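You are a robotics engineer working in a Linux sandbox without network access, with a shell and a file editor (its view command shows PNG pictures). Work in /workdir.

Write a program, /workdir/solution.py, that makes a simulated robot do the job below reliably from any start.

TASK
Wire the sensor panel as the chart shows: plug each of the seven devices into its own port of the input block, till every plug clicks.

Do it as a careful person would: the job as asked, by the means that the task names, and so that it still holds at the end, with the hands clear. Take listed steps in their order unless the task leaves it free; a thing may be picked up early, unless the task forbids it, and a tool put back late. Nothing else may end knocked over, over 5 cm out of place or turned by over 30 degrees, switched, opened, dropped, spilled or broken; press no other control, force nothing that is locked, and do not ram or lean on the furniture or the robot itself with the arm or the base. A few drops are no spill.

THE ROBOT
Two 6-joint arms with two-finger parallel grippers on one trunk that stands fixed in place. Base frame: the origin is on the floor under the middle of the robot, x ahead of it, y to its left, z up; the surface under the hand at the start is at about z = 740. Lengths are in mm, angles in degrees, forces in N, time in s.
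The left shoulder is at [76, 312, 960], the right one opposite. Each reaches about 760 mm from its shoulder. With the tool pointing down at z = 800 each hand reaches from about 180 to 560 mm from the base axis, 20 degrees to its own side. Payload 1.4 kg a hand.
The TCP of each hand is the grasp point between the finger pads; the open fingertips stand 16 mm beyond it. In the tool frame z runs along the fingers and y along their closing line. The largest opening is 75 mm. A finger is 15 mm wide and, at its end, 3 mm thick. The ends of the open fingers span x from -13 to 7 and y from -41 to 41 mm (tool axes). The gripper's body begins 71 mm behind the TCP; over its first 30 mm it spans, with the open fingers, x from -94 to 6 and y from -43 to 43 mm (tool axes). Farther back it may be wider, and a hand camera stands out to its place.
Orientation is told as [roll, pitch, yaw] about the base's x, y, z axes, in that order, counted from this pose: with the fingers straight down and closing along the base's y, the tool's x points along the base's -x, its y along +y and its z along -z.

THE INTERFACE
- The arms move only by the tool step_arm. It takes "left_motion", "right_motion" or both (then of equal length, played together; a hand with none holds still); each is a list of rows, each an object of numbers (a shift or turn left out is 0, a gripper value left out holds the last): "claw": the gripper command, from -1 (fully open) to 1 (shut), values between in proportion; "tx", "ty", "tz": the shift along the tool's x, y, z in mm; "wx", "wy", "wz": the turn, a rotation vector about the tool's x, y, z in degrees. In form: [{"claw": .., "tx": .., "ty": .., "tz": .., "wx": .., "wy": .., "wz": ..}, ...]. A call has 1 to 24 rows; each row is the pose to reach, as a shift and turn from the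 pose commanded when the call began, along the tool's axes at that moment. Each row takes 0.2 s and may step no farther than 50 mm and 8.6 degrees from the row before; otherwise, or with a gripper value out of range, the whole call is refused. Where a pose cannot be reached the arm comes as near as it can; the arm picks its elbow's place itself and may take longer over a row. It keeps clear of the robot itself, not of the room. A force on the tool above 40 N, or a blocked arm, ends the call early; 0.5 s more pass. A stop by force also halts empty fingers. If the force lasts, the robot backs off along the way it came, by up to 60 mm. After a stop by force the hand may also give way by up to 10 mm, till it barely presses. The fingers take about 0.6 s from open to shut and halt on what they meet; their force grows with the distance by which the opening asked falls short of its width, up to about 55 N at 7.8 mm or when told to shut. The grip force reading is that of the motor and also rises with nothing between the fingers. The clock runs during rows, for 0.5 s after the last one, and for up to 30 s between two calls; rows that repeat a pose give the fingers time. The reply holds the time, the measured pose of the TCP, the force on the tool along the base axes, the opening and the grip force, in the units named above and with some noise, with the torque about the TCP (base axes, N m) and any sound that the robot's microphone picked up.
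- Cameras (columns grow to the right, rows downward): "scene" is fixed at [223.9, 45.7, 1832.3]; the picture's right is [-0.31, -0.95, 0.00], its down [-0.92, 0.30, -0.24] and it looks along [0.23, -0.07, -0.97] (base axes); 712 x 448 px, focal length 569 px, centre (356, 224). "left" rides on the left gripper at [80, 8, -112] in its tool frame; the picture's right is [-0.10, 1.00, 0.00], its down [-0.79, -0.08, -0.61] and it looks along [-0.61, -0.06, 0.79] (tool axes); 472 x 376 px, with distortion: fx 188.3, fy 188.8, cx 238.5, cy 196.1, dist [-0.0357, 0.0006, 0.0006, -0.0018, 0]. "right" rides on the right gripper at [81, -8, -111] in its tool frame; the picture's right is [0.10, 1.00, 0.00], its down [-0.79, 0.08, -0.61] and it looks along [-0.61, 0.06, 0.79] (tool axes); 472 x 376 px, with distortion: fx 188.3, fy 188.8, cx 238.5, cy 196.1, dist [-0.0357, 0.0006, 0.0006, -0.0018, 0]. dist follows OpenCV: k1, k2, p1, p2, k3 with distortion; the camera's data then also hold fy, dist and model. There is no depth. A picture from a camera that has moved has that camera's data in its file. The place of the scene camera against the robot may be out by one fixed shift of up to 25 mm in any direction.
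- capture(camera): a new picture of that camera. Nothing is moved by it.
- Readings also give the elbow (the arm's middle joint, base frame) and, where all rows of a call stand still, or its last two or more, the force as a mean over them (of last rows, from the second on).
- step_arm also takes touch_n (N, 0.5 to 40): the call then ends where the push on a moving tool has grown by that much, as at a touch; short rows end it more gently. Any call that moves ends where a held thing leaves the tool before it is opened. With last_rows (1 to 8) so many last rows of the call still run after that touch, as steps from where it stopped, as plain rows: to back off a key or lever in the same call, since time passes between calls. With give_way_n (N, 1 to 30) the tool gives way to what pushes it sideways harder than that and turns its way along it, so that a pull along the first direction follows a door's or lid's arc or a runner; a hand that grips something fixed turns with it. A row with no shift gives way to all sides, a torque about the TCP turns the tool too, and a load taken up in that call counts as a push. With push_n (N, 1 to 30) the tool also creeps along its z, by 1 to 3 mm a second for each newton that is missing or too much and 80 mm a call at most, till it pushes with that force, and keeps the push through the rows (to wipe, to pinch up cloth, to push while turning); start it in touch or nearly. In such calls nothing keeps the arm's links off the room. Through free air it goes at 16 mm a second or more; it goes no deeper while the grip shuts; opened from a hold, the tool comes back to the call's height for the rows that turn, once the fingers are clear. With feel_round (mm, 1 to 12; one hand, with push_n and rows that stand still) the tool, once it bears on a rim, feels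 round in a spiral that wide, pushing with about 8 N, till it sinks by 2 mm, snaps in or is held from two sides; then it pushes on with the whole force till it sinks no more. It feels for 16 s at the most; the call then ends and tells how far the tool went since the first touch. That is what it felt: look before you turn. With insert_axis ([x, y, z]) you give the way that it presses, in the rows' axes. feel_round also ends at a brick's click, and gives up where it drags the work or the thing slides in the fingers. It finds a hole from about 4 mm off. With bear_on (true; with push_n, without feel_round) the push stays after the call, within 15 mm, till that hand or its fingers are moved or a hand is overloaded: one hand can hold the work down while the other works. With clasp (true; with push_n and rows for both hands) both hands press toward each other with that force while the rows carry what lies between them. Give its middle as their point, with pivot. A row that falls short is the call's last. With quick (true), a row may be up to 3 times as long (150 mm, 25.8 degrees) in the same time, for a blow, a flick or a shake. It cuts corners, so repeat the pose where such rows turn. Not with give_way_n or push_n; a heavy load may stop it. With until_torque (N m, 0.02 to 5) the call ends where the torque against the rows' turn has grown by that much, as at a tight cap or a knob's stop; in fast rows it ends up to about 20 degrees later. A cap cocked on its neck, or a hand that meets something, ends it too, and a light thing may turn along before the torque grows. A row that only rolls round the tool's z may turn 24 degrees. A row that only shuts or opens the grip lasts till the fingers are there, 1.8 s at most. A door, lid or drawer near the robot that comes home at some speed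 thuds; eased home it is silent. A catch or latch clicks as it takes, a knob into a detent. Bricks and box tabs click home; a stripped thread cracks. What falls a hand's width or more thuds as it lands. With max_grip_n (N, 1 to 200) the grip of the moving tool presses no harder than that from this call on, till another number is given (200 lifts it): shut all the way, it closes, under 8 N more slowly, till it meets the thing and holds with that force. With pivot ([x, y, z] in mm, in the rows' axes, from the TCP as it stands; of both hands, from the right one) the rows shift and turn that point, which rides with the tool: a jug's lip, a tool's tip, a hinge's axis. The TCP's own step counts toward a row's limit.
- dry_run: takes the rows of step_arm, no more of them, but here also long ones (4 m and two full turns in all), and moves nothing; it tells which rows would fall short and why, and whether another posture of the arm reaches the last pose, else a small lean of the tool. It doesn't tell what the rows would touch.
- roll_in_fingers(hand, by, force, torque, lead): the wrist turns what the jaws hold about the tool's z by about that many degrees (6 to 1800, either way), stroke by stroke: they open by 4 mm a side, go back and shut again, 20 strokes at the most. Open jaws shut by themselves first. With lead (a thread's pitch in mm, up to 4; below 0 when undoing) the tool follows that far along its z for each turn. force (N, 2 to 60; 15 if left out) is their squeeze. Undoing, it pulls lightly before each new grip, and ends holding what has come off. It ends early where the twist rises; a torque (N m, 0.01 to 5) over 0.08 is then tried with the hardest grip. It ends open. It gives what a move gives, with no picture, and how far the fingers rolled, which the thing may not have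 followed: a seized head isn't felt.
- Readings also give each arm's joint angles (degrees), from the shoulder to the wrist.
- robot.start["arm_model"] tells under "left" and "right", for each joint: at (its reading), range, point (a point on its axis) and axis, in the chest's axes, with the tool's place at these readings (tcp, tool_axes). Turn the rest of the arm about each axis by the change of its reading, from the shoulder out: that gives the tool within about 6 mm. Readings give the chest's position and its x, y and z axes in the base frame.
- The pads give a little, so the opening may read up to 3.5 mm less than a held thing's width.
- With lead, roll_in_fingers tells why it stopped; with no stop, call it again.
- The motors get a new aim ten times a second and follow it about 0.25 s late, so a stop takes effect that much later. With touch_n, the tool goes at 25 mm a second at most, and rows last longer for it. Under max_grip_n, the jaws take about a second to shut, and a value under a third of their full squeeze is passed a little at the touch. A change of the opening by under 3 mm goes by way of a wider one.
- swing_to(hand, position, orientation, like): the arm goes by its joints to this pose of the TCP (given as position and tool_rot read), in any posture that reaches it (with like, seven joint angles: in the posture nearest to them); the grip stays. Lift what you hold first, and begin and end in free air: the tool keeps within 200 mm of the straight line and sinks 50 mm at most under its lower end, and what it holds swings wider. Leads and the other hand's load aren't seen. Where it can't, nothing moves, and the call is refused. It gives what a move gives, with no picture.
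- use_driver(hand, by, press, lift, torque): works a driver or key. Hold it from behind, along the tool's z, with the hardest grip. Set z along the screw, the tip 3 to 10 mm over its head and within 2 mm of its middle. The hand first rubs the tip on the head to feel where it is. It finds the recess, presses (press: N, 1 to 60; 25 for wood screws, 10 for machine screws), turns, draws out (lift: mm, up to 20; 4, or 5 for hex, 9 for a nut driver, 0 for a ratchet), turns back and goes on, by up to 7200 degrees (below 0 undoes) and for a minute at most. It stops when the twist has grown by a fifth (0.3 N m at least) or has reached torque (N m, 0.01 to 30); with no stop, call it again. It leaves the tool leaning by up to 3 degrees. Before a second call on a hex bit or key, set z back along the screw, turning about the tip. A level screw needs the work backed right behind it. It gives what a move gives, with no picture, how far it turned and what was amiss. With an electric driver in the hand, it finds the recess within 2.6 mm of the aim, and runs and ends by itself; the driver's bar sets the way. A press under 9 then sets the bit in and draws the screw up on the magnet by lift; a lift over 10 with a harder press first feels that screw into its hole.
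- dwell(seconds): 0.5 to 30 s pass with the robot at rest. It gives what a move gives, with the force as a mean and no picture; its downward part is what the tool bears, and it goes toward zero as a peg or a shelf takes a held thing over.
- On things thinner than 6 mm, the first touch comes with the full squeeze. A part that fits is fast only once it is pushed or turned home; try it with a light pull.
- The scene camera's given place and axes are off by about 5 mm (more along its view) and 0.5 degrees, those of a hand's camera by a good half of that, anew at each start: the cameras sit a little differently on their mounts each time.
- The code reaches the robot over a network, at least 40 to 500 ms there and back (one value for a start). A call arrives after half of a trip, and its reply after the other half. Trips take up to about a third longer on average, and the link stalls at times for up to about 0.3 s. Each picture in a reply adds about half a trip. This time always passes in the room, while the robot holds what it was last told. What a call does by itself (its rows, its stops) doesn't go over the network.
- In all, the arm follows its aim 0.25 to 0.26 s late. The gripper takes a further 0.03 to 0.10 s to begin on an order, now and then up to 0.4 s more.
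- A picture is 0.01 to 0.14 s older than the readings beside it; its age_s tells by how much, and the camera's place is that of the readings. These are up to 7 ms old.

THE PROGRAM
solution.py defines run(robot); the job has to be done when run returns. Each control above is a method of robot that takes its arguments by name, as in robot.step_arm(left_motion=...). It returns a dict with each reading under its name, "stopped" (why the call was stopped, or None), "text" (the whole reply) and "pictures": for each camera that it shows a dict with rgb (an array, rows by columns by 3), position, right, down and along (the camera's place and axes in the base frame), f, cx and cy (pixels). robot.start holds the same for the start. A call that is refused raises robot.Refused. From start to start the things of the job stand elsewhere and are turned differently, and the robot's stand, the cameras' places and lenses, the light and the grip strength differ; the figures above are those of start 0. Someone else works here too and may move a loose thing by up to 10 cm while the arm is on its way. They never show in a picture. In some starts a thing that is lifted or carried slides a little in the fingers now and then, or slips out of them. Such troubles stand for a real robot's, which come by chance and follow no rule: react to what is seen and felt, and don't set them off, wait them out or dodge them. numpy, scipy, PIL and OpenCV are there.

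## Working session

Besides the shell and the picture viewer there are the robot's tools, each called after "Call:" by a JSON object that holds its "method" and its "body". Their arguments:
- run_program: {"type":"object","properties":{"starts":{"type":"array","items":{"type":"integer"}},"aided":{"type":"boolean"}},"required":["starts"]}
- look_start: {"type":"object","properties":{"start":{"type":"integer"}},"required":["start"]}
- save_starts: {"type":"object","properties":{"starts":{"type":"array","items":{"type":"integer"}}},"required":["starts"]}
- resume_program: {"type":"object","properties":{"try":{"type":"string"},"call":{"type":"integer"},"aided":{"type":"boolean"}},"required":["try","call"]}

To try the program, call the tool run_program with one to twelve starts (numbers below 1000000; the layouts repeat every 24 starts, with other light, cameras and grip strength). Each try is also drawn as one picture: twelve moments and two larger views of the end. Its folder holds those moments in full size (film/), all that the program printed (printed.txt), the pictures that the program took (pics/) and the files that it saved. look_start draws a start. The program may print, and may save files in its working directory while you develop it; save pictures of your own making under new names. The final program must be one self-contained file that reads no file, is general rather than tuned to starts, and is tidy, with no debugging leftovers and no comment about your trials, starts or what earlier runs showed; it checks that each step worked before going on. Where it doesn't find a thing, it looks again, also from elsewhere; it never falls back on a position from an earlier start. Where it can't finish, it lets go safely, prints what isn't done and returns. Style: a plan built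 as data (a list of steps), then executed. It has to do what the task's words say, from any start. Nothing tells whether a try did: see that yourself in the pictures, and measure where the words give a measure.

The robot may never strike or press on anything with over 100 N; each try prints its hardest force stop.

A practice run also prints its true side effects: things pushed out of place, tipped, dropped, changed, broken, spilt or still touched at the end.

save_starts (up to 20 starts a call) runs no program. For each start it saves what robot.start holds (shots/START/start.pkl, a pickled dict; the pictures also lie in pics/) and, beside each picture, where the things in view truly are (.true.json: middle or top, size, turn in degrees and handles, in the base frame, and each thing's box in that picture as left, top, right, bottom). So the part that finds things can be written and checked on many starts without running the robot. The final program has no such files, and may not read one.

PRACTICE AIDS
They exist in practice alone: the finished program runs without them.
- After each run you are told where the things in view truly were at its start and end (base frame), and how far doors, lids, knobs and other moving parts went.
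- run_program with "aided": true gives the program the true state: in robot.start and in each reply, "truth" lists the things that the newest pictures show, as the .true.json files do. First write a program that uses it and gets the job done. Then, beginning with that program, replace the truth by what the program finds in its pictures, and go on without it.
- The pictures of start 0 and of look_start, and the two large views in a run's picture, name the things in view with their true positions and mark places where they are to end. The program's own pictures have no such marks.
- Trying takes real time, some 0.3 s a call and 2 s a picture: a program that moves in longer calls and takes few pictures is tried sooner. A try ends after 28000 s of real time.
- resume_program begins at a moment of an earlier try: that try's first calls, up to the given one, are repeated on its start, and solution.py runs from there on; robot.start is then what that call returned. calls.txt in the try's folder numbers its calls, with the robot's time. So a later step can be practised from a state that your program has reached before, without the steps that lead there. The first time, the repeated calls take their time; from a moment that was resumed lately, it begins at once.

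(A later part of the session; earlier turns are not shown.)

```bash
cd /workdir; cat src/j_actions.py
```

```text
# ---------------------------------------------------------------- the job

class Setback(Exception):
    """An attempt has failed; the step starts again from what the pictures show."""


# Places to look from, for the left hand (the right one mirrors them): yaw, tilt, position.
REST = (0, 0, (-200, 440, 230))
FIRST_VIEWS = [(45, -5, (-40, 140, 200)), (90, -20, (10, 130, 170)), (0, 10, (-40, 80, 150)), (-40, 40, (-40, 170, 130)),
               (20, 0, (-80, 100, 220)), (60, -10, (0, 60, 210))]
SURVEY = [(-10, 25, (-110, 260, 185)), (70, -20, (-120, 260, 185)), (95, -20, (50, 260, 185)), (-60, 15, (10, 290, 185))]
ARCH_VIEWS = [(-15, 35, (-140, 140, 205))]


def station(arm, yaw, tilt, position):
    return pose(tool_axes(arm.sign * yaw, tilt), np.multiply(position, [1, arm.sign, 1]))


class Job:

    def __init__(self, robot):
        self.arms = {side: Arm(robot, side) for side in ('left', 'right')}
        self.bench = Bench()
        self.views = []

    # ---- getting about

    def look(self, arm):
        return arm.look(self.bench.plugged)

    def go(self, arm, goal, gap=None, held=None, strain=None, speed=1.0):
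        """Takes the hand round the obstacles to the goal. Tells whether it got there."""
        balls = laden_balls(held) if held else hand_balls(max(gap or 0, 2 * round(arm.gap / 2)))
        path = route(arm, self.bench, goal, balls, strain)
        return path is not None and not arm.follow(path, gap, speed)['cut']

    def settle(self, arm, goal, point, allowed, tries=3):
        """Creeps up to the goal, until a point of the tool is off by less than `allowed` (along x, y and z of the tool's heading)."""
        across = unit(goal[:3, 1] * [1, 1, 0])
        for left in range(tries, -1, -1):
            off = np.array([np.cross(across, UP), across, UP]) @ (placed(arm.tool(), point) - placed(goal, point))
            note('settle', off) #DEV
            if (np.abs(off) < allowed).all() or not left:
                return off
            arm.line(goal, speed=0.3)

    def rest(self, side):
        arm = self.arms[side]
        goal = station(arm, *REST)
        if apart(arm.tool(), goal)[0] > 80:
            self.bench.arrange()
            if not self.go(arm, goal):
                arm.follow([arm.joints_for(goal, arm.rest)])
        return apart(arm.tool(), goal)[0] < 100

    def find_panel(self, side):
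        """Learns where the panel is for this arm, and where the fingers are for its camera."""
        arm, views = self.arms[side], []
        for place in FIRST_VIEWS:
            q = arm.joints_for(station(arm, *place), arm.rest)
            if q is None:
                continue
            arm.follow([q], MAX_GAP)
            if not arm.sightings:
                view = arm.snapshot()
                T, share, _ = find_panel(view, TABLE_Z)
                note('first lock', share, inv(T @ inv(view.told))[:3, 3]) #DEV
                if share < 0.6:
                    continue
                panel = view.told @ inv(T)
                turn = math.degrees(math.atan2(panel[1, 0], panel[0, 0]))
                arm.base = inv(pose(rot(UP, turn), [*panel[:2, 3], TABLE_Z]))
            views.append(self.look(arm))
            if len(arm.sightings) >= 4:
                break
        self.bench.note_table([view for view in views if view.locked])
        return len(arm.sightings) >= 2 and arm.find_fingers(views)

    def survey(self, arm, colours, places):
        """Looks over this arm's side of the table. Gives the loose plugs, and for each the evidence of where its cable ends."""
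        bench = self.bench
        bench.arrange()
        if apart(arm.tool(), station(arm, *places[-1]))[0] < apart(arm.tool(), station(arm, *places[0]))[0]:
            places = places[::-1]
        self.views = []
        for place in places:
            if self.go(arm, station(arm, *place), 0.0):
                self.views.append(self.look(arm))
        bench.note_table(self.views)
        area = Bench.CELLS[bench.top & (arm.sign * Bench.CELLS[..., 1] > -40)][:, :2]
        bench.loose[arm.sign], links = [], {}
        for colour in colours:
            plugs = find_plugs(self.views, colour, area)
            sockets = [socket for socket in bench.plugged if colour_of(socket) == colour and not any(socket in pair for pair in bench.arches)]
            ends, names = plugs + [standing(socket) for socket in sockets], plugs + sockets
            for name, plug in zip(names, ends):
                endings, loose_end = trace_cable(self.views, plug, ends)
                links.update({(name, names[number]): evidence for number, (evidence, _) in endings.items()})
                plug.cable = max(endings.values(), key=lambda ending: ending[0], default=loose_end)[1]
            bench.loose[arm.sign] += plugs
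        number = {plug: i for i, plug in enumerate(bench.loose[arm.sign])} #DEV
        note('survey', [(i, p.colour[0], round(p.score, 2), *p.at(33).round().astype(int), round(bearing_of(p.axis)), round(rise_of(p.axis))) for p, i in number.items()], {(number.get(a, a), number.get(b, b)): round(float(v), 2) for (a, b), v in links.items()}) #DEV
        keep_scene(self, arm) #DEV
        return bench.loose[arm.sign], links

    # ---- handling a plug

    def choose(self, arm, plugs):
        """A plug and a grip on it: one for a socket if there is any, else one to move the plug. Far leads go first."""
        for for_socket in (True, False):
            choices = []
            for plug in plugs:
                self.bench.arrange(but=plug)
                grip = best_grip(arm, self.bench, *((socket_grips(plug), 12) if for_socket else (moving_grips(plug, plug.cable), 40)))
                choices += [(grip.cost - 5 * plug.score - plug.tip[0] / 30, plug, grip)] if grip else []
            note('choices', for_socket, [(p.at(33)[:2].round(), g.way, round(g.cost, 1)) for _, p, g in choices]) #DEV
            if choices:
                return *min(choices, key=lambda choice: choice[0])[1:], for_socket
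        raise Setback('no plug can be taken')

    def refit(self, arm, plug, grip, earlier_views):
        """Looks at the plug again, and gives the grip as it has to be now."""
        view = self.look(arm)
        if earlier_views:
            seen = fit_plug(earlier_views + [view] * 3, plug, 2.5, 6)
        else:
            seen = slide_plug(view, plug, unit([plug.axis, np.cross(plug.axis, UP)]), [3.0, 3.0], turn=6.0)
        note('refit', seen.at(30) - plug.at(30), round(bearing_of(seen.axis) - bearing_of(plug.axis)), round(rise_of(seen.axis)), round(seen.score, 2), round(plug_score([view], seen), 2)) #DEV
        if plug_score([view], seen) < 0.2:
            if grip.plug is plug:
                raise Setback('the plug is not where it was')
            return grip
        R = Rotation.align_vectors([seen.axis], [plug.axis])[0].as_matrix()
        change = pose(R, seen.tip - R @ plug.tip) if grip.plug is plug else np.eye(4)
        plug.tip, plug.axis = seen.tip, seen.axis
        return replace(grip, tool=change @ grip.tool)

    def pick(self, arm, plug, grip):
        """Takes the plug and lifts it. Gives its pose in the tool's frame."""
        bench = self.bench
        bench.arrange()
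        bench.failed_grips.append(grip.tool)
        if not self.go(arm, shifted(grip.tool, ABOVE_PLUG * UP), grip.gap):
            raise Setback('the way to the plug is blocked')
        grip = self.refit(arm, plug, grip, self.views)
        arm.line(shifted(grip.tool, 14 * UP), speed=0.4)
        grip = self.refit(arm, plug, grip, [])
        self.settle(arm, shifted(grip.tool, 12 * UP), PAD, [2.5, 2.5, 6], 2)
        for deeper in (2, 7):
            arm.line(shifted(grip.tool, -deeper * UP), speed=0.2, free=False)
            if arm.tool()[2, 3] < grip.tool[2, 3] + 1.5:
                break
        view = self.look(arm)
        note('at grip, tool off', arm.tool()[:3, 3] - grip.tool[:3, 3]) #DEV
        if arm.tool()[2, 3] > grip.tool[2, 3] + 6.5:
            raise Setback('a finger stands on something')
        lying = slide_plug(view, grip.plug, unit([plug.axis, np.cross(plug.axis, UP)]), [2.0, 2.0])
        lying = moved(lying if lying.score > 0.2 and grip.plug is plug else grip.plug, inv(arm.tool()))
        axis = unit(lying.axis * [1, 0, 1])
        held = Plug(plug.colour, lying.at(grip.back) * [1, 0, 1] + grip.back * axis, axis)
        note('held back', round((held.tip - PAD) @ axis, 1), 'deep', round(np.cross(axis, held.tip - PAD)[1], 1), 'side', lying.at(grip.back)[1].round(1), 'lean', round(math.degrees(math.atan2(axis[0], axis[2])))) #DEV
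        arm.grip(0)
        arm.line(shifted(arm.tool(), 30 * UP), speed=0.5)
        if grip.plug is plug:
            held = self.check_hold(arm, held)
        elif arm.gap < 1.5:
            raise Setback('the cable is not in the fingers')
        bench.failed_grips.pop()
        bench.lift(plug)
        return held

    def check_hold(self, arm, held):
        """Looks how far the plug has slid along its axis; fails if it is not in the fingers."""
        view = self.look(arm)
        T = view.T @ inv(arm.mount)
        seen = moved(slide_plug(view, moved(held, T), (T[:3, :3] @ held.axis)[None], [5.0]), inv(T))
        note('hold gap', arm.gap, 'slide', round((seen.tip - held.tip) @ held.axis, 1), 'score', round(seen.score, 2), 'tip', seen.tip) #DEV
        if not 10 < arm.gap < 18.5:
            raise Setback('the plug is not in the fingers')
        return seen if seen.score > 0.25 else held

    def lay_out(self, arm, held, socket):
        """Lets the lead's free end dangle, and sets it down where the way to the socket will leave it easy to take."""
        goal = hang_pose(arm, self.bench, held, socket)
        if goal is not None and self.go(arm, goal, held=held):
            arm.line(shifted(goal, -75 * UP), speed=0.2)

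    def insert(self, arm, held, socket, strain):
        """Carries the held plug to the socket and pushes it home."""
        bench, mouth = self.bench, SOCKETS[socket]
        for yaw in best_yaws(arm, bench, held, socket)[:3]:
            if self.go(arm, upright(held, yaw, mouth + ABOVE_SOCKET * UP), held=held, strain=strain, speed=0.6):
                break
        else:
            raise Setback('the way to the socket is blocked')

        def tip():
            return rot(UP, -yaw) @ (placed(arm.tool(), held.tip) - mouth)
        for ahead in (-2.5, -6, 1, -2.5, -9, 4):
            held = self.check_hold(arm, held)
            goal = upright(held, yaw, mouth + ahead * heading(yaw))
            arm.line(shifted(goal, 6 * UP), speed=0.3)
            self.look(arm)
            self.settle(arm, shifted(goal, 6 * UP), held.tip, [1.8, 1.0, 4])
            note('before', socket, 'yaw', yaw, 'ahead', ahead, 'tip', tip()) #DEV
            arm.clicked = False
            arm.line(shifted(goal, -12 * UP), speed=0.08, free=False)
            self.look(arm)
            note('lowered tip', tip(), 'axis', rot(UP, -yaw) @ arm.tool()[:3, :3] @ held.axis) #DEV
            if np.hypot(*tip()[:2]) < (10 if tip()[2] < -3 else 4) and self.push_home(arm, held, yaw):
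                break
            arm.line(shifted(arm.tool(), (14 - tip()[2]) * UP), speed=0.3, free=False)
        else:
            raise Setback('the plug does not click')
        bench.plugged.append(socket)
        arm.grip(RELEASE_GAP)
        arm.line(backed_off(arm.tool(), yaw), speed=0.5)

    def push_home(self, arm, held, yaw):
        """Pushes till the plug clicks, harder and rocking if need be. Tells whether it then stands a light pull."""
        start = placed(arm.tool(), held.tip)
        home = upright(held, yaw, start - 5 * UP)
        rocking = [upright(held, yaw + turn, start - 5 * UP, give) for turn, give in ((0, -5), (6, 0), (0, 3), (-6, 0), (0, -3))]
        for force, poses in ((18, [home]), (27, [home]), (27, rocking)):
            if not arm.clicked:
                reply = arm.ease_through([arm.leaning(T, held.tip, -force * UP) for T in poses], 8 if len(poses) == 1 else 4)
                note('pressed', force, len(poses), 'F', reply[arm.side + '_ft_force'], 'tip', placed(arm.tool(), held.tip) - start, arm.clicked) #DEV
                if reply['cut']:
                    break
        arm.relax()
        pushed = arm.tool()
        arm.ease_through([arm.leaning(pushed, held.tip, 7 * UP)], 4)
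        rise = arm.tool()[2, 3] - pushed[2, 3]
        note('pulled, rise', round(rise, 1)) #DEV
        arm.relax()
        return rise < 8 and arm.clicked

    def lay_down(self, arm, held, socket, strain):
        """Puts the held plug on the table; `socket` holds the lead's other end, if any does."""
        goal = lay_down_pose(arm, self.bench, held, socket)
        if goal is not None and self.go(arm, shifted(goal, 25 * UP), held=held, strain=strain, speed=0.6):
            arm.line(goal, speed=0.3, free=False)

    def let_go(self, arm):
        arm.grip(OPEN_GAP)
        arm.line(shifted(arm.tool(), 45 * UP), speed=0.5)

    def plug_in(self, socket, mate):
        """Plugs a lead into the socket: the one that hangs from the socket `mate` if that is plugged, else a free one."""
        side = 'left' if SOCKETS[socket][1] > 0 else 'right'
        arm, bench, colour = self.arms[side], self.bench, colour_of(socket)
        tethered = mate in bench.plugged
        if socket in PORTS and not tethered: return False #DEV
        colours = {colour_of(device) for device, port in WIRING if SOCKETS[device][1] * arm.sign > 0 and port not in bench.plugged}
        self.rest('left' if side == 'right' else 'right')
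        for attempt in range(5):
            held = None

            def strain(T):
                span = np.linalg.norm(placed(T, held.at(PLUG_LENGTH)) - standing(mate).at(PLUG_LENGTH))
                return (max(span - TETHER + 30, 0) / 10) ** 2 if tethered else 0.0
            try:
                plugs, links = self.survey(arm, sorted(colours), SURVEY + ARCH_VIEWS * tethered)
                wanted = [plug for plug in plugs if plug.colour == colour]
                if tethered and wanted:
                    ties = {plug: max(links.get((plug, mate), -1), links.get((mate, plug), -1)) + 0.1 * plug.score for plug in wanted}
                    wanted = [plug for plug in [max(ties, key=ties.get)] if ties[plug] > 0.2 or colour != 'yellow']
                plug, grip, for_socket = self.choose(arm, wanted)
                held = self.pick(arm, plug, grip)
                if not for_socket:
                    raise Setback('the plug lies awkwardly')
                if not tethered:
                    self.lay_out(arm, held, socket)
                self.insert(arm, held, socket, strain)
                if tethered:
                    bench.arches[mate, socket] = arch(standing(mate), standing(socket))
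                return True
            except Setback as setback:
                note('SETBACK', socket, setback) #DEV
                if held is not None and arm.gap > 1.5:
                    self.lay_down(arm, held, mate if tethered else None, strain)
                self.let_go(arm)
        return False


def make_plan():
    plan = [(step, side) for step in (Job.rest,) for side in ('left', 'right')]
    plan += [(step, side) for side in ('left', 'right') for step in (Job.find_panel, Job.rest)]
    for device, port in WIRING:
        plan += [(Job.plug_in, device, port), (Job.plug_in, port, device)]
    return plan + [(Job.rest, side) for side in ('left', 'right')]


def run(robot):
    job = Job(robot)
    for step, *arguments in make_plan():
        note('=== STEP', step.__name__, arguments) #DEV
        if not step(job, *arguments):
            print('Not done:', step.__name__, *arguments)
            if step is Job.find_panel:
                return
```

```bash
cd /workdir; cat src/c_panel.py src/d_hand.py src/e_plugs.py src/f_chain.py; cat dev/devtools.py; cat build.py
```

```text
# ---------------------------------------------------------------- the panel
# Panel frame: origin on the table under the panel's middle, x away from the robot, y to the left.

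PLATE, BLOCK = (104.6, 184.5), (95.2, 51.5)        # half sizes
DEVICE_HALF_WIDTH, DEVICE_FROM, DEVICE_TO = 14.9, 113.0, 181.5
PLATE_TOP = 8.3
BOX_TOP, SOCKET_TOP = PLATE_TOP + 22.0, PLATE_TOP + 27.6
DEVICE_SOCKET_Y, PORT_Y = 127.9, 21.0
BORE = {'yellow': 4.2, 'green': 5.05, 'black': 5.9}
DEVICES = {'NETWORK': (72, 1, 'green'), 'BIN A': (24, 1, 'yellow'), 'BIN B': (-24, 1, 'yellow'), 'BIN C': (-72, 1, 'yellow'),
           'SUPPLY': (72, -1, 'black'), 'NEST': (24, -1, 'yellow'), 'VACUUM': (-24, -1, 'yellow')}
PORTS = {'NET': (72, 1, 'green'), '1': (24, 1, 'yellow'), '3': (-24, 1, 'yellow'), '5': (-72, 1, 'yellow'),
         '24 V': (72, -1, 'black'), '2': (24, -1, 'yellow'), '6': (-72, -1, 'yellow')}
SOCKETS = {name: np.array([x, side * y, SOCKET_TOP])
           for table, y in ((DEVICES, DEVICE_SOCKET_Y), (PORTS, PORT_Y)) for name, (x, side, _) in table.items()}
CAP = np.array([-24, -PORT_Y, PLATE_TOP + 32.7])


def device_box(name):
    x, side, _ = DEVICES[name]
    near, far = sorted([side * DEVICE_FROM, side * DEVICE_TO])
    return np.array([x - DEVICE_HALF_WIDTH, near, PLATE_TOP]), np.array([x + DEVICE_HALF_WIDTH, far, BOX_TOP])


def panel_outline():
    outline = Outline()
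    outline.add_box([-PLATE[0], -PLATE[1], 0], [*PLATE, PLATE_TOP], 'yellow', 1, 5)
    outline.add_box([-BLOCK[0], -BLOCK[1], PLATE_TOP], [*BLOCK, BOX_TOP], 'light', 0, 5)
    for name, (x, side, colour) in DEVICES.items():
        channel, sign = ('light', -1) if colour == 'black' else (colour, 1)
        outline.add_box(*device_box(name), channel, sign, 4)
        for edge, y in itertools.product((-1, 1), np.linspace(145, 177, 8)):
            outline.add([x + 8.3 * edge, side * y, BOX_TOP + 0.2], [0, 1, 0], [edge, 0, 0], channel, -sign)
    for name, (_, _, colour) in {**DEVICES, **PORTS}.items():
        outline.add_dark_disc(SOCKETS[name], BORE[colour], name)
    outline.add_dark_disc(CAP, 9.1)
    for x, y in itertools.product((-96, 96), (-90, 90)):
        outline.add_dark_disc(np.array([x, y, PLATE_TOP]), 3.35)
    return outline.finish()


PANEL = panel_outline()


def panel_pattern(points):
    """Weights of table, yellow and green at these points of the panel's plan."""
    x, y = points[..., 0], points[..., 1]
    beyond = np.maximum(np.abs(x) - PLATE[0], np.abs(y) - PLATE[1])
    weights = np.stack([np.where(beyond < 0, -1.0, 0.5 * (beyond < 25)), -1.0 * (beyond < 0), 0.0 * x], -1)
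    for name, (_, _, colour) in DEVICES.items():
        low, high = device_box(name)
        if colour != 'black':
            weights[(x > low[0]) & (x < high[0]) & (y > low[1]) & (y < high[1]), 1 if colour == 'yellow' else 2] = 3.0
    return weights.astype(np.float32)


def find_panel(view, table_z):
    """Searches a whole picture for the panel. Gives the camera's pose in the panel frame, share and information."""
    cell, eye = 4.0, view.told[:3, 3]
    xs, ys = eye[0] + np.arange(-500, 501, cell), eye[1] + np.arange(-600, 601, cell)
    uv = view.project(grid(xs, ys, [table_z + 0.7 * BOX_TOP]).reshape(len(xs), len(ys), 3), view.told)
    yellow, green = sample(view.channel['yellow'], uv), sample(view.channel['green'], uv)
    plan = np.dstack([ramp(-yellow, 0.08, 0.16), ramp(yellow, 0.25, 0.45), ramp(green, 0.3, 0.5) * (yellow > -0.1)])
    plan = (plan * view.shows(uv)[..., None]).astype(np.float32)
    span = np.arange(-232, 233, cell)
    cells = grid(span, span, [0]).reshape(len(span), len(span), 3)
    guesses = []
    for turn in range(-32, 33, 4):
        score = cv2.matchTemplate(plan, panel_pattern(cells @ rot(UP, turn)), cv2.TM_CCORR)
        i, j = np.unravel_index(score.argmax(), score.shape)
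        guesses.append((score[i, j], turn, xs[i] - span[0], ys[j] - span[0]))
    _, turn, x, y = max(guesses)
    return lock_on_panel(view, inv(pose(rot(UP, turn), [x, y, table_z])) @ view.told)


def lock_on_panel(view, T, without=()):
    """Fits the panel's outline from a rough pose, starting again from poses near it until the fit is clear."""
    random = np.random.default_rng(0)
    in_sight = PANEL.point[view.shows(view.project(PANEL.point, T))]
    middle = pose(np.eye(3), in_sight.mean(0) if len(in_sight) else np.zeros(3))
    best = (T, 0.0, np.zeros((6, 6)))
    for attempt in range(16):
        jolt = random.normal(size=6) * [5, 5, 8, 0.05, 0.05, 0.03] * (attempt > 0)
        guess = nudged(middle, jolt) @ inv(middle) @ (best[0] if attempt % 2 else T)
        fit = PANEL.track(view, guess, [12, 12, 10, 8, 8, 6, 6, 5, 4, 3, 2, 2], (20, 0.08), without)
        best = max(best, fit, key=lambda fit: fit[1])
        if best[1] > 0.7:
            break
    return best


# ---------------------------------------------------------------- the hand's shape (tool frame)

PAD = np.array([0.0, 0.0, 11.0])        # the point between the pads that is put on a plug's axis
FINGER_Z = [-52, -40, -32, -25, -20, -12, -8, 0, 3, 13, 16]
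FINGER_BACK = [-92, -48, -36, -31.8, -28.8, -24, -21.7, -16.5, -14.6, -5.2, -3]     # x of the slanted edge
FINGER_THICKNESS = [25, 19.2, 15.9, 12.9, 10.8, 7.4, 6.6, 5.1, 4.6, 2.8, 2.5]
FINGER_FRONT = 7.0      # x of the straight edge, on the camera's side


def hand_silhouette(gap):
    """Convex pieces of the gripper that its own camera sees."""
    def piece(outline, side=1, offset=0.0):
        return np.array([[FINGER_FRONT, side * (offset + y), z] for y, z in outline], float)
    pieces = [piece([(-37, -63), (37, -63), (38, -90), (20, -101), (20, -112), (-20, -112), (-20, -101), (-38, -90)])]
    for side in (-1, 1):
        pieces.append(np.vstack([piece([(0, 16), (3, 16), (7.4, -12), (0, -12)], side, gap / 2), [-25, side * gap / 2, -12]]))
        pieces.append(np.vstack([piece([(0, -12), (7.4, -12), (21, -42), (25, -62), (10, -80), (0, -80)], side, gap / 2),
                                 [[-25, side * gap / 2, -12], [-60, side * gap / 2, -60]]]))
    return pieces


def finger_outline(gap):
    outline, faces = Outline(), ([1, 0, 0], [-1, 0, 0])
    for side in (-1, 1):
        def outer(z):
            return np.array([FINGER_FRONT, side * (gap / 2 + np.interp(z, FINGER_Z, FINGER_THICKNESS)), z])

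        def inner(z):
            return np.array([np.interp(z, FINGER_Z, FINGER_BACK), side * gap / 2, z])

        for edge, out, lowest in ((outer, side, -39), (inner, -side, -31)):
            for z in np.arange(lowest, 13, 1.5):
                outline.add(edge(z), unit(edge(z + 0.3) - edge(z - 0.3)), [0, out, 0], 'light', -1, faces)
        for y in (0.3, 0.8, 1.3):
            outline.add([FINGER_FRONT, side * (gap / 2 + y), 14.6], [0, 1, 0], UP, 'light', -1, faces)
    return outline.finish()


@functools.lru_cache
def hand_balls(gap):
    """Balls (x, y, z, radius) that fill the fingers, the gripper's body, the wrist and the camera on its stalk."""
    balls = [[x, y, z, 12] for x, y, z in grid([-82, -57, -32, -6], [-31, -10, 10, 31], [-76, -95])]
    balls += [[-44, 0, -130, 35], [-44, 0, -167, 45], [-44, 0, -230, 45], [87, -6, -119, 15], [87, 6, -119, 15]]
    balls += [[x, 0, -128, 10] for x in (5, 25, 45, 65)]
    for side, z in itertools.product((-1, 1), (16, 13, 8, 3, -4, -12, -22, -32, -42, -52)):
        back, thickness = np.interp(z, FINGER_Z, FINGER_BACK), np.interp(z, FINGER_Z, FINGER_THICKNESS)
        for x in np.linspace(back, FINGER_FRONT, 2 + int((FINGER_FRONT - back) / 12)):
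            taper = np.interp(x, [back, FINGER_FRONT], [0.6, 1])
            balls += [[x, side * (gap / 2 + y), z, 0] for y in (0, thickness * taper)]
    return np.array(balls, float)


# ---------------------------------------------------------------- plugs and cables

PLUG_LENGTH, BODY_FROM, BODY_TO, BODY_RADIUS, REST_HEIGHT = 54.0, 22.0, 40.0, 7.6, 8.0
CABLE_RADIUS, CABLE_LENGTH, CABLE_STEP = 2.3, 295.0, 7.0


def plug_radius(back):
    """Radius of a plug so far behind its tip: nose, nut, coloured body, taper, cable."""
    return np.interp(back, [0, 10.9, 11, BODY_FROM - 0.1, BODY_FROM, BODY_TO, PLUG_LENGTH], [5, 5, 9, 9, BODY_RADIUS, BODY_RADIUS, CABLE_RADIUS + 0.5])


def plug_probes():
    """Places on and beside a plug (back from the tip, sideways), and whether they should have its colour."""
    probes = []
    for back in np.arange(25, 53, 3.0):
        radius = plug_radius(back)
        probes += [(back, side * (radius - 1.5), 1) for side in (-1, 1)] + [(back, side * (radius + 1.5), -1) for side in (-1, 1)]
    for side in (-4.5, -1.5, 1.5, 4.5):
        probes += [(BODY_FROM + step, side, 1) for step in (1.5, 3.5)] + [(BODY_FROM - step, side, -1) for step in (1.5, 3.5)]
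    probes += [(back, 0, 1) for back in (30, 38, 46, 55)] + [(back, side * 12, -1) for back in (28, 42) for side in (-1, 1)]
    return np.array(probes).T


PROBE_BACK, PROBE_SIDE, PROBE_SIGN = plug_probes()
PROBE_RISE = np.sqrt(np.maximum(plug_radius(np.maximum(PROBE_BACK, BODY_FROM)) ** 2 - PROBE_SIDE ** 2, 0)) * (PROBE_BACK < BODY_FROM + 4)


@dataclass(eq=False)
class Plug:
    colour: str
    tip: np.ndarray
    axis: np.ndarray        # the way the nose points
    score: float = 0.0
    cable: np.ndarray = None        # points along its cable

    def at(self, back):
        return self.tip - np.multiply.outer(back, self.axis)


def tint(view, colour, widened=False):
    """Per pixel: 0.5 where it has this colour, -0.5 where it has not; and whether the pixel can tell."""
    if (colour, widened) not in view.tints:
        r, g, b = np.moveaxis(view.rgb, 2, 0)
        if colour == 'yellow':
            level = ramp(view.channel['yellow'], 0.05, 0.5)
        elif colour == 'green':
            level = ramp((g - np.maximum(r, 0.8 * b)) / (r + g + b + 40), 0.02, 0.18)
        else:
            level = 1 - ramp((view.rgb.max(2) + 1.5 * np.maximum(b - r, 0)) / view.table_level, 0.4, 0.8)
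        alike = [device_box(name) for name in DEVICES if colour in (DEVICES[name][2], 'black')]
        alike += [PANEL.boxes[1]] * (colour == 'black')
        known = ~view.blind & ~(view.cover([grid(*zip(low, high + [0, 0, 4])) for low, high in alike], 2) & (level > 0.2))
        known[[0, -1]] = known[:, [0, -1]] = False
        level = cv2.dilate(level * known, np.ones((3, 3))) if widened else level
        view.tints[colour, widened] = np.dstack([(level - 0.5) * known, known]).astype(np.float32)
    return view.tints[colour, widened]


def probe_plugs(view, colour, tips, axes):
    """How well each probe of each supposed plug agrees with the picture, and whether it is in sight."""
    toward = view.T[:3, 3] - (tips - 30 * axes)
    side = unit(np.cross(axes, toward))
    points = (tips[:, None] - PROBE_BACK[:, None] * axes[:, None] + PROBE_SIDE[:, None] * side[:, None]
              + PROBE_RISE[:, None] * np.cross(side, axes)[:, None])
    seen = sample(tint(view, colour), view.project(points))
    clear = ~PANEL.hides(view.T[:3, 3], tips - 30 * axes)[:, None]
    return 2 * seen[..., 0] * PROBE_SIGN * clear, seen[..., 1] * clear


def plug_evidence(views, colour, tips, axes):
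    """Agreement (up to 1) of the probes on each plug and of those beside it; what few pictures show counts for less."""
    groups = np.stack([PROBE_SIGN > 0, PROBE_SIGN < 0], 1).astype(np.float32)
    agreement, count = 0.0, 0.3 * groups.sum(0)
    for view in views:
        agrees, known = probe_plugs(view, colour, tips, axes)
        agreement, count = agreement + agrees @ groups, count + known @ groups
    return agreement / count


def plug_score(views, plug):
    evidence = plug_evidence(views, plug.colour, plug.tip[None], plug.axis[None])
    return float(min(evidence.mean(), evidence.min() + 0.25))


def climb(score, start, spread, rounds=9, count=160):
    """Cross-entropy search for the highest score near `start`."""
    random = np.random.default_rng(0)
    mean, covariance = np.array(start, float), np.diag(np.square(spread))
    for _ in range(rounds):
        trials = random.multivariate_normal(mean, covariance, count)
        best = trials[np.argsort(score(trials))[-count // 8:]]
        covariance = 0.25 * covariance + 0.75 * (best - mean).T @ (best - mean) / len(best)
        mean = best.mean(0)
    return mean


def fit_plug(views, plug, shift=3.0, turn=8.0):
    """The plug's pose refined against the pictures. It can't lie in the table, and mostly lies on it."""
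    def unpack(trials):
        axes = heading(trials[:, 3], trials[:, 4])
        return trials[:, :3] + 30 * axes, axes

    def score(trials):
        tips, axes = unpack(trials)
        lowest = np.min([tips[:, 2] - back * axes[:, 2] - radius for back, radius in ((2, 4), (12, 8), (36, 7.6))], 0)
        return plug_evidence(views, plug.colour, tips, axes).mean(1) - 0.006 * np.minimum(np.abs(lowest), 4 - np.minimum(lowest, 0))

    start = [*plug.at(30), bearing_of(plug.axis), rise_of(plug.axis)]
    tips, axes = unpack(climb(score, start, [shift] * 3 + [turn] * 2)[None])
    fitted = Plug(plug.colour, tips[0], axes[0])
    fitted.score = plug_score(views, fitted)
    if abs(fitted.axis[2] - 0.07) < 0.1 and fitted.at(30)[2] < REST_HEIGHT + 2:
        fitted.axis = unit(fitted.axis * [1, 1, 0])
        fitted.tip = np.array([*fitted.tip[:2], REST_HEIGHT])
    return fitted


def slide_plug(view, plug, directions, spread, turn=0.0):
    """The plug shifted along these directions only, and turned about the vertical, to where one picture shows it."""
    spread = np.r_[spread, max(turn, 1e-3)]

    def unpack(trials):
        axes = heading(bearing_of(plug.axis) + trials[:, -1], rise_of(plug.axis))
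        return plug.at(30) + trials[:, :-1] @ directions + 30 * axes, axes

    def score(trials):
        return plug_evidence([view], plug.colour, *unpack(trials)).mean(1) - ((trials / spread) ** 2).sum(1) / 150

    best = climb(score, np.zeros(len(spread)), spread, rounds=6, count=120)[None]
    tips, axes = unpack(best)
    return Plug(plug.colour, tips[0], axes[0], score(best)[0])


def is_credible(views, plug):
    """A loose plug is seen from two places, rests on something, and a cable leaves it."""
    spine = plug.at(np.arange(2, PLUG_LENGTH, 5))
    room = np.minimum(PANEL.distance(spine), spine[:, 2]) - plug_radius(np.arange(2, PLUG_LENGTH, 5))
    return (plug.score > 0.3 and -4 < room.min() < 14 and sum(plug_score([view], plug) > 0.25 for view in views) >= 2
            and cable_evidence(views, plug.colour, plug.at(np.array([56.0, 60, 64]))).mean() > 0.1)


def find_plugs(views, colour, area):
    """The loose plugs of one colour over these points (x, y) of the table."""
    seeds = np.vstack([np.c_[area, np.full(len(area), z)] for z in np.arange(REST_HEIGHT, 50, 5.5)])
    cross = np.array([[0, 0, 0], [4.5, 0, 0], [-4.5, 0, 0], [0, 4.5, 0], [0, -4.5, 0]])
    for offsets, needed in ((cross[:1], 0.1), (cross, 0.15)):
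        seen = sum(sample(tint(view, colour), view.project(seeds[:, None] + offsets)).mean(1) for view in views)
        level = seen[:, 0] / (seen[:, 1] + 0.5)
        seeds, level = seeds[level > needed], level[level > needed]
    seeds = seeds[np.argsort(-level)]
    seeds = seeds[PANEL.distance(seeds) > 5]
    axes = heading(*grid(np.arange(0, 360, 15), [0, -22]).T)
    guesses = []
    while len(seeds) and len(guesses) < 150:
        scores = plug_evidence(views, colour, seeds[0] + 32 * axes, axes).mean(1)
        guesses.append(Plug(colour, seeds[0] + 32 * axes[scores.argmax()], axes[scores.argmax()], scores.max()))
        seeds = seeds[np.linalg.norm(seeds - seeds[0], axis=1) > 6]
    plugs = []

    def is_new(plug):
        return all(np.linalg.norm(other.at(np.arange(20, 50, 4)) - plug.at(32), axis=1).min() > 11 for other in plugs)

    for guess in sorted(guesses, key=lambda plug: -plug.score)[:40]:
        if guess.score > 0.2 and is_new(guess):
            plug = fit_plug(views, guess)
            if is_new(plug) and is_credible(views, plug):
                plugs.append(plug)
    return plugs


def cable_evidence(views, colour, points):
    """Above zero where the pictures agree that a cable of this colour may be."""
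    total, count = 0.0, 0.0
    for view in views:
        level, known = sample(tint(view, colour, widened=True), view.project(points)).T
        known = known * ~PANEL.hides(view.T[:3, 3], points)
        total, count = total + known * np.clip(4 * level + 0.6, -1.4, 1.0), count + known
    return total / np.maximum(count, 3)


def trace_cable(views, plug, others):
    """Follows a plug's cable through the pictures. Gives (evidence, path) for each of the other plugs it may end at."""
    step, width = CABLE_STEP, 120
    bends = np.vstack([[0, 0], 0.2 * heading(np.arange(0, 360, 60))[:, :2], 0.45 * heading(np.arange(0, 360, 30))[:, :2]])
    paths, ways, scores = plug.at(PLUG_LENGTH) + grid(*[[-1.5, 0, 1.5]] * 3)[:, None], np.tile(-plug.axis, (27, 1)), np.zeros(27)
    endings = {}
    for count in range(1, int((CABLE_LENGTH + 30) / step)):
        across = unit(np.cross(ways, [0.01, 0.02, 1]))
        turned = unit(ways[:, None] + bends[:, :1] * across[:, None] + bends[:, 1:] * np.cross(ways, across)[:, None]).reshape(-1, 3)
        parent = np.repeat(np.arange(len(ways)), len(bends))
        points = paths[parent, -1] + step * turned
        points[:, 2] = np.maximum(points[:, 2], CABLE_RADIUS)
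        turned = unit(points - paths[parent, -1])
        total = scores[parent] + cable_evidence(views, plug.colour, points) - 2.5 * ((turned - ways[parent]) ** 2).sum(1)
        order = np.argsort(-total)
        cells = np.round(points[order] / 3.5) @ [1e6, 1e3, 1]
        keep = order[np.sort(np.unique(cells, return_index=True)[1])[:width]]
        paths, ways, scores = np.concatenate([paths[parent[keep]], points[keep, None]], 1), turned[keep], total[keep]
        if count * step > CABLE_LENGTH - 35:
            for number, other in enumerate(others):
                arrived = (np.linalg.norm(paths[:, -1] - other.at(PLUG_LENGTH), axis=1) < 7) & (ways @ other.axis > 0.6)
                if other is not plug and arrived.any() and scores[arrived][0] / count > endings.get(number, (-9,))[0]:
                    endings[number] = (scores[arrived][0] / count, paths[arrived][0])
    return endings, (scores[0] / count, paths[0])


# ---------------------------------------------------------------- the arms

class Chain:
    """An arm's kinematics in the base frame."""

    JOINTS = [0, 1, 3, 4, 5, 6]

    def __init__(self, start, side):
        model, chest = start['arm_model'][side], np.array(start['chest position'])
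        self.at = np.array(model['at'])[self.JOINTS]
        self.low, self.high = np.array(model['range'])[self.JOINTS].T
        self.point = np.array(model['point'])[self.JOINTS] + chest
        self.axis = unit(model['axis'])[self.JOINTS]
        self.tool = pose(squared_up(model['tool_axes']), model['tcp'] + chest)

    def forward(self, q):
        """The tool's pose, and a point and the direction of each joint's axis."""
        R, p = np.eye(3), np.zeros(3)
        points, axes = [], []
        for axis, point, angle in zip(self.axis, self.point, np.radians(q - self.at)):
            points.append(R @ point + p)
            axes.append(R @ axis)
            turn = cv2.Rodrigues(axis * angle)[0]
            p, R = p + R @ (point - turn @ point), R @ turn
        return pose(R, p) @ self.tool, np.array(points), np.array(axes)

    def solve(self, T, q, margin):
        """Joint angles for T, at least `margin` degrees within their ranges, and by how much they miss it."""
        low, high = self.low + margin, self.high - margin
        low[2] += 5 * margin        # a stretched elbow positions poorly
        q = np.clip(q, low, high)
        for _ in range(25):
            F, points, axes = self.forward(q)
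            error = np.r_[T[:3, 3] - F[:3, 3], 200 * cv2.Rodrigues(T[:3, :3] @ F[:3, :3].T)[0].ravel()]
            if np.linalg.norm(error) < 0.1:
                break
            J = np.vstack([np.cross(axes, F[:3, 3] - points).T, 200 * axes.T])
            step = np.degrees(np.linalg.solve(J.T @ J + 30 * np.eye(6), J.T @ error))
            q = np.clip(q + step / max(1, np.abs(step).max() / 25), low, high)
        return q, np.linalg.norm(error)


import pickle as _pickle, time as _time, traceback as _traceback
np.set_printoptions(precision=1, suppress=True, linewidth=250, legacy='1.25')
_DEV = {'calls': 0, 't': 0, 'trace': None}


def note(*a):
    if _DEV['trace'] is None:
        _DEV['trace'] = open('trace.txt', 'w')
    text = ' '.join(np.array2string(x, precision=2 if np.abs(x).max() <= 1 else 1) if isinstance(x, np.ndarray) else str(x) for x in a).replace('array', '')
    print(f"#{_DEV['calls']} t{_DEV['t']:.0f} c{_time.process_time():.0f}", text, file=_DEV['trace'], flush=True)


def _dump(item):
    with open('views.pkl', 'ab') as f:
        _pickle.dump(item, f)


def keep(arm, view):
    view.call = _DEV['calls']
    _dump(('view', dict(call=view.call, side=arm.side, rgb=view.rgb.astype(np.uint8), T=view.T, focus=view.focus, centre=view.centre, dist=view.distortion,
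                        state={k: v for k, v in vars(arm).items() if k not in ('robot', 'chain', 'sightings')}, gap=arm.gap, mount=arm.mount, locked=view.locked, level=view.table_level, base=arm.base, told=view.told, q=arm.q)))


def keep_scene(job, arm):
    b = job.bench
    _dump(('scene', dict(call=_DEV['calls'], side=arm.side, views=[v.call for v in job.views], plugs=[(p.colour, p.tip, p.axis, p.score) for p in b.loose[arm.sign]],
                         cables=[p.cable for p in b.loose[arm.sign]], plugged=list(b.plugged), arches=dict(b.arches), top=b.top, bare=b.seen_bare,
                         arm={k: v for k, v in vars(arm).items() if k not in ('robot', 'chain')}, chain=vars(arm.chain))))


class _Spy:
    def __init__(self, robot):
        self._robot, self.start, self.Refused = robot, robot.start, robot.Refused

    def __getattr__(self, name):
        def call(**kw):
            r = getattr(self._robot, name)(**kw)
            _DEV['calls'] += 1
            _DEV['last'] = r
            _DEV['t'] = r.get('t', _DEV['t'])
            if name != 'capture':
                side = 'left' if 'left_motion' in kw or kw.get('hand') == 'left' else 'right'
                extra = [l for l in r['text'].split('\n') if not l.startswith(('left_', 'right_', 'chest', 't:', 'left joints', 'right joints', 'stops so far'))]
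                options = {k: v for k, v in kw.items() if 'motion' not in k and k not in ('insert_axis', 'like', 'position', 'orientation')}
                if extra or options:
                    note('  call', name, side, 'F', r[side + '_ft_force'], 'gap', r[side + '_finger_gap'], options or '', [e[:150] for e in extra])
            return r
        return call


_run = run


def run(robot):
    try:
        _run(_Spy(robot))
    except Exception:
        note(_traceback.format_exc())
        raise


def restore(robot, run, call):
    """Job state as it was at about this call of an earlier run."""
    import glob
    f, scenes, views = open(glob.glob(f'/workdir/runs/{run}/views.pkl')[0], 'rb'), [], []
    while True:
        try:
            kind, d = _pickle.load(f)
        except Exception:
            break
        if d['call'] <= call:
            (scenes if kind == 'scene' else views).append(d)
    job = Job.__new__(Job)
    job.arms, job.bench, job.views = {}, Bench(), []
    for sc in scenes:
        arm = Arm.__new__(Arm)
        vars(arm).update(sc['arm'])
        arm.chain = Chain.__new__(Chain)
        vars(arm.chain).update(sc['chain'])
        for v in views:
            if v['side'] == arm.side and 'state' in v:
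                vars(arm).update(v['state'])
        arm.robot, arm.aim, arm.aim_is_sure = robot, None, False
        arm.take(robot.start)
        job.arms[arm.side] = arm
        b = job.bench
        b.plugged, b.arches, b.seen_bare = list(sc['plugged']), dict(sc['arches']), sc['bare']
        b.loose[arm.sign] = [Plug(*p, c) for p, c in zip(sc['plugs'], sc['cables'])]
    job.bench.note_table([])
    job.bench.arrange()
    _DEV['calls'] = call
    return job


def true_plug(arm, near):
    """The true plug nearest to this point of the panel frame."""
    near = placed(inv(arm.base), near)
    plugs = [t for t in _DEV['last'].get('truth', []) if t['name'].endswith('plug')]
    if not plugs:
        return None
    t = min(plugs, key=lambda t: np.linalg.norm(near - t['centre']))
    return t['centre'], 'tilt', t['tilt'], 'yaw', t['yaw'], t['foot_top_z']
import glob,sys,re
src=''.join(open(f).read() for f in sorted(glob.glob('/workdir/src/*.py')))
if 'final' in sys.argv:
    src=''.join(l for l in src.splitlines(True) if not l.rstrip().endswith('#DEV'))
else:
    src+=open('/workdir/dev/devtools.py').read()
    for a in sys.argv[1:]:
        src+='\n'+(open(a).read() if a.endswith('.py') else a)+'\n'
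compile(src,'solution.py','exec')
open('/workdir/solution.py','w').write(src)
print(len(src.splitlines()),'lines')
```

```bash
cd /workdir; python3 build.py
```

```text
1573 lines
```

Call:
{"method": "run_program", "body": {"starts": [0,1,2,3]}}

```text
start 0: the program ran to its end; ended at 2342 s after 1143 calls; force stops 0; side effects: none; picture: runs/018_start0/film.png
truly, at the start (base frame, mm): green lead middle [553.0, 335.0, 745.0]; green plug middle [620.0, 264.0, 748.0], turned 32.0 degrees; green plug middle [583.0, 245.0, 748.0], turned 35.0 degrees; yellow lead middle [538.0, 366.0, 743.0]; yellow plug middle [521.0, 271.0, 748.0], turned -25.0 degrees; yellow plug middle [481.0, 288.0, 748.0], turned -20.0 degrees; yellow lead middle [357.0, 300.0, 743.0]; yellow plug middle [360.0, 204.0, 748.0], turned -9.0 degrees; yellow plug middle [319.0, 212.0, 748.0], turned -9.0 degrees; yellow lead middle [308.0, 400.0, 743.0]; yellow plug middle [344.0, 311.0, 748.0], turned 9.0 degrees; yellow plug middle [302.0, 304.0, 748.0], turned 12.0 degrees; black lead middle [589.0, -269.0, 743.0]; black plug middle [599.0, -173.0, 748.0], turned 9.0 degrees; black plug middle [557.0, -178.0, 748.0], turned 9.0 degrees; yellow lead middle [491.0, -307.0, 743.0]
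truly, at the end (base frame, mm): green lead middle [548.0, 126.0, 811.0]; green plug middle [547.0, 56.0, 792.0], turned -50.0 degrees; green plug middle [547.0, 163.0, 792.0], turned -179.0 degrees; yellow lead middle [464.0, 151.0, 773.0]; yellow plug middle [397.0, 248.0, 754.0], turned -146.0 degrees; yellow plug middle [489.0, 70.0, 779.0], turned 117.0 degrees; yellow lead middle [478.0, 153.0, 794.0]; yellow plug middle [422.0, 236.0, 757.0], turned 159.0 degrees; yellow plug middle [451.0, 164.0, 792.0], turned -177.0 degrees; yellow lead middle [444.0, 261.0, 764.0]; yellow plug middle [369.0, 160.0, 765.0], turned 130.0 degrees; yellow plug middle [465.0, 407.0, 750.0], turned -163.0 degrees; black lead middle [545.0, -59.0, 805.0]; black plug middle [548.0, 14.0, 793.0], turned -113.0 degrees; black plug middle [547.0, -93.0, 792.0], turned 43.0 degrees; yellow lead middle [509.0, -49.0, 836.0]
Not done: plug_in 1 BIN B
Not done: plug_in 3 BIN A
Not done: plug_in BIN C 5
Not done: plug_in 5 BIN C

start 1: the program ran to its end; ended at 2377 s after 1048 calls; force stops 0; side effects: none; picture: runs/018_start1/film.png
truly, at the start (base frame, mm): green lead middle [622.0, 382.0, 748.0]; green plug middle [630.0, 297.0, 748.0], turned -158.0 degrees; green plug middle [605.0, 287.0, 748.0], turned 160.0 degrees; yellow lead middle [504.0, 354.0, 743.0]; yellow plug middle [514.0, 257.0, 748.0], turned -1.0 degrees; yellow plug middle [473.0, 264.0, 748.0], turned -6.0 degrees; yellow lead middle [303.0, 200.0, 760.0]; yellow plug middle [343.0, 131.0, 748.0], turned 20.0 degrees; yellow plug middle [303.0, 119.0, 748.0], turned 20.0 degrees; yellow lead middle [358.0, 319.0, 743.0]; yellow plug middle [367.0, 223.0, 748.0], turned -5.0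 degrees; yellow plug middle [325.0, 228.0, 748.0], turned -5.0 degrees; black lead middle [590.0, -404.0, 743.0]; black plug middle [608.0, -309.0, 748.0], turned 4.0 degrees; black plug middle [566.0, -310.0, 748.0], turned 4.0 degrees; yellow lead middle [488.0, -337.0, 743.0]
truly, at the end (base frame, mm): green lead middle [574.0, 68.0, 832.0]; green plug middle [547.0, 6.0, 792.0], turned 68.0 degrees; green plug middle [547.0, 113.0, 792.0], turned 172.0 degrees; yellow lead middle [516.0, 187.0, 808.0]; yellow plug middle [499.0, 114.0, 794.0], turned 127.0 degrees; yellow plug middle [432.0, 270.0, 749.0], turned 79.0 degrees; yellow lead middle [457.0, 89.0, 863.0]; yellow plug middle [471.0, 104.0, 784.0], turned 153.0 degrees; yellow plug middle [451.0, 113.0, 792.0], turned -94.0 degrees; yellow lead middle [425.0, 170.0, 778.0]; yellow plug middle [404.0, 113.0, 792.0], turned -163.0 degrees; yellow plug middle [322.0, 252.0, 748.0], turned 61.0 degrees; black lead middle [586.0, -90.0, 845.0]; black plug middle [547.0, -143.0, 792.0], turned 38.0 degrees; black plug middle [549.0, -36.0, 792.0], turned 77.0 degrees; yellow lead middle [509.0, -98.0, 840.0]
Not done: plug_in 1 BIN B
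Not done: plug_in 3 BIN A
Not done: plug_in 5 BIN C
Not done: plug_in 6 NEST

start 2: the program ran to its end; ended at 1936 s after 800 calls; force stops 0; side effects: none; picture: runs/018_start2/film.png
truly, at the start (base frame, mm): green lead middle [563.0, 294.0, 744.0]; green plug middle [618.0, 213.0, 748.0], turned 23.0 degrees; green plug middle [577.0, 200.0, 748.0], turned 21.0 degrees; yellow lead middle [505.0, 322.0, 745.0]; yellow plug middle [531.0, 229.0, 748.0], turned 7.0 degrees; yellow plug middle [489.0, 228.0, 748.0], turned 5.0 degrees; yellow lead middle [311.0, 211.0, 743.0]; yellow plug middle [339.0, 119.0, 748.0], turned 6.0 degrees; yellow plug middle [297.0, 116.0, 748.0], turned 6.0 degrees; yellow lead middle [371.0, 297.0, 743.0]; yellow plug middle [425.0, 217.0, 748.0], turned 23.0 degrees; yellow plug middle [385.0, 202.0, 748.0], turned 23.0 degrees; black lead middle [640.0, -349.0, 743.0]; black plug middle [631.0, -253.0, 748.0], turned 20.0 degrees; black plug middle [591.0, -266.0, 748.0], turned 20.0 degrees; yellow lead middle [491.0, -376.0, 743.0]
truly, at the end (base frame, mm): green lead middle [553.0, 81.0, 812.0]; green plug middle [548.0, 112.0, 793.0], turned 176.0 degrees; green plug middle [548.0, 6.0, 792.0], turned 150.0 degrees; yellow lead middle [475.0, 91.0, 796.0]; yellow plug middle [441.0, -4.0, 783.0], turned 78.0 degrees; yellow plug middle [499.0, 113.0, 792.0], turned 174.0 degrees; yellow lead middle [408.0, 83.0, 809.0]; yellow plug middle [403.0, 6.0, 792.0], turned -39.0 degrees; yellow plug middle [403.0, 113.0, 792.0], turned -167.0 degrees; yellow lead middle [508.0, 68.0, 838.0]; yellow plug middle [451.0, 113.0, 792.0], turned 174.0 degrees; yellow plug middle [498.0, 6.0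, 792.0], turned 137.0 degrees; black lead middle [462.0, -530.0, 744.0]; black plug middle [432.0, -455.0, 748.0], turned 28.0 degrees; black plug middle [505.0, -440.0, 748.0], turned -28.0 degrees; yellow lead middle [448.0, -58.0, 842.0]
Not done: plug_in SUPPLY 24 V
Not done: plug_in 24 V SUPPLY
Not done: plug_in 3 BIN A

start 3: the program ran to its end; ended at 1855 s after 826 calls; force stops 0; side effects: none; picture: runs/018_start3/film.png
truly, at the start (base frame, mm): green lead middle [605.0, 287.0, 743.0]; green plug middle [603.0, 190.0, 748.0], turned -12.0 degrees; green plug middle [562.0, 201.0, 748.0], turned -12.0 degrees; yellow lead middle [487.0, 368.0, 743.0]; yellow plug middle [522.0, 278.0, 748.0], turned 11.0 degrees; yellow plug middle [481.0, 271.0, 748.0], turned 11.0 degrees; yellow lead middle [362.0, 233.0, 743.0]; yellow plug middle [359.0, 151.0, 748.0], turned 9.0 degrees; yellow plug middle [318.0, 145.0, 748.0], turned 10.0 degrees; yellow lead middle [312.0, 374.0, 743.0]; yellow plug middle [353.0, 286.0, 748.0], turned 14.0 degrees; yellow plug middle [312.0, 277.0, 748.0], turned 14.0 degrees; black lead middle [617.0, -352.0, 743.0]; black plug middle [617.0, -256.0, 748.0], turned 15.0 degrees; black plug middle [576.0, -265.0, 748.0], turned 15.0 degrees; yellow lead middle [491.0, -357.0, 743.0]
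truly, at the end (base frame, mm): green lead middle [550.0, 76.0, 815.0]; green plug middle [547.0, 6.0, 792.0], turned -53.0 degrees; green plug middle [547.0, 113.0, 792.0], turned -171.0 degrees; yellow lead middle [507.0, 66.0, 821.0]; yellow plug middle [451.0, 113.0, 792.0], turned -170.0 degrees; yellow plug middle [500.0, 6.0, 792.0], turned 131.0 degrees; yellow lead middle [399.0, 84.0, 792.0]; yellow plug middle [354.0, 20.0, 757.0], turned 65.0 degrees; yellow plug middle [403.0, 112.0, 792.0], turned -169.0 degrees; yellow lead middle [476.0, 88.0, 825.0]; yellow plug middle [499.0, 113.0, 792.0], turned 159.0 degrees; yellow plug middle [451.0, 6.0, 792.0], turned 146.0 degrees; black lead middle [530.0, -340.0, 755.0]; black plug middle [425.0, -364.0, 748.0], turned 84.0 degrees; black plug middle [546.0, -227.0, 748.0], turned -6.0 degrees; yellow lead middle [506.0, -98.0, 843.0]
Not done: plug_in SUPPLY 24 V
Not done: plug_in 24 V SUPPLY
Not done: plug_in 5 BIN C
```

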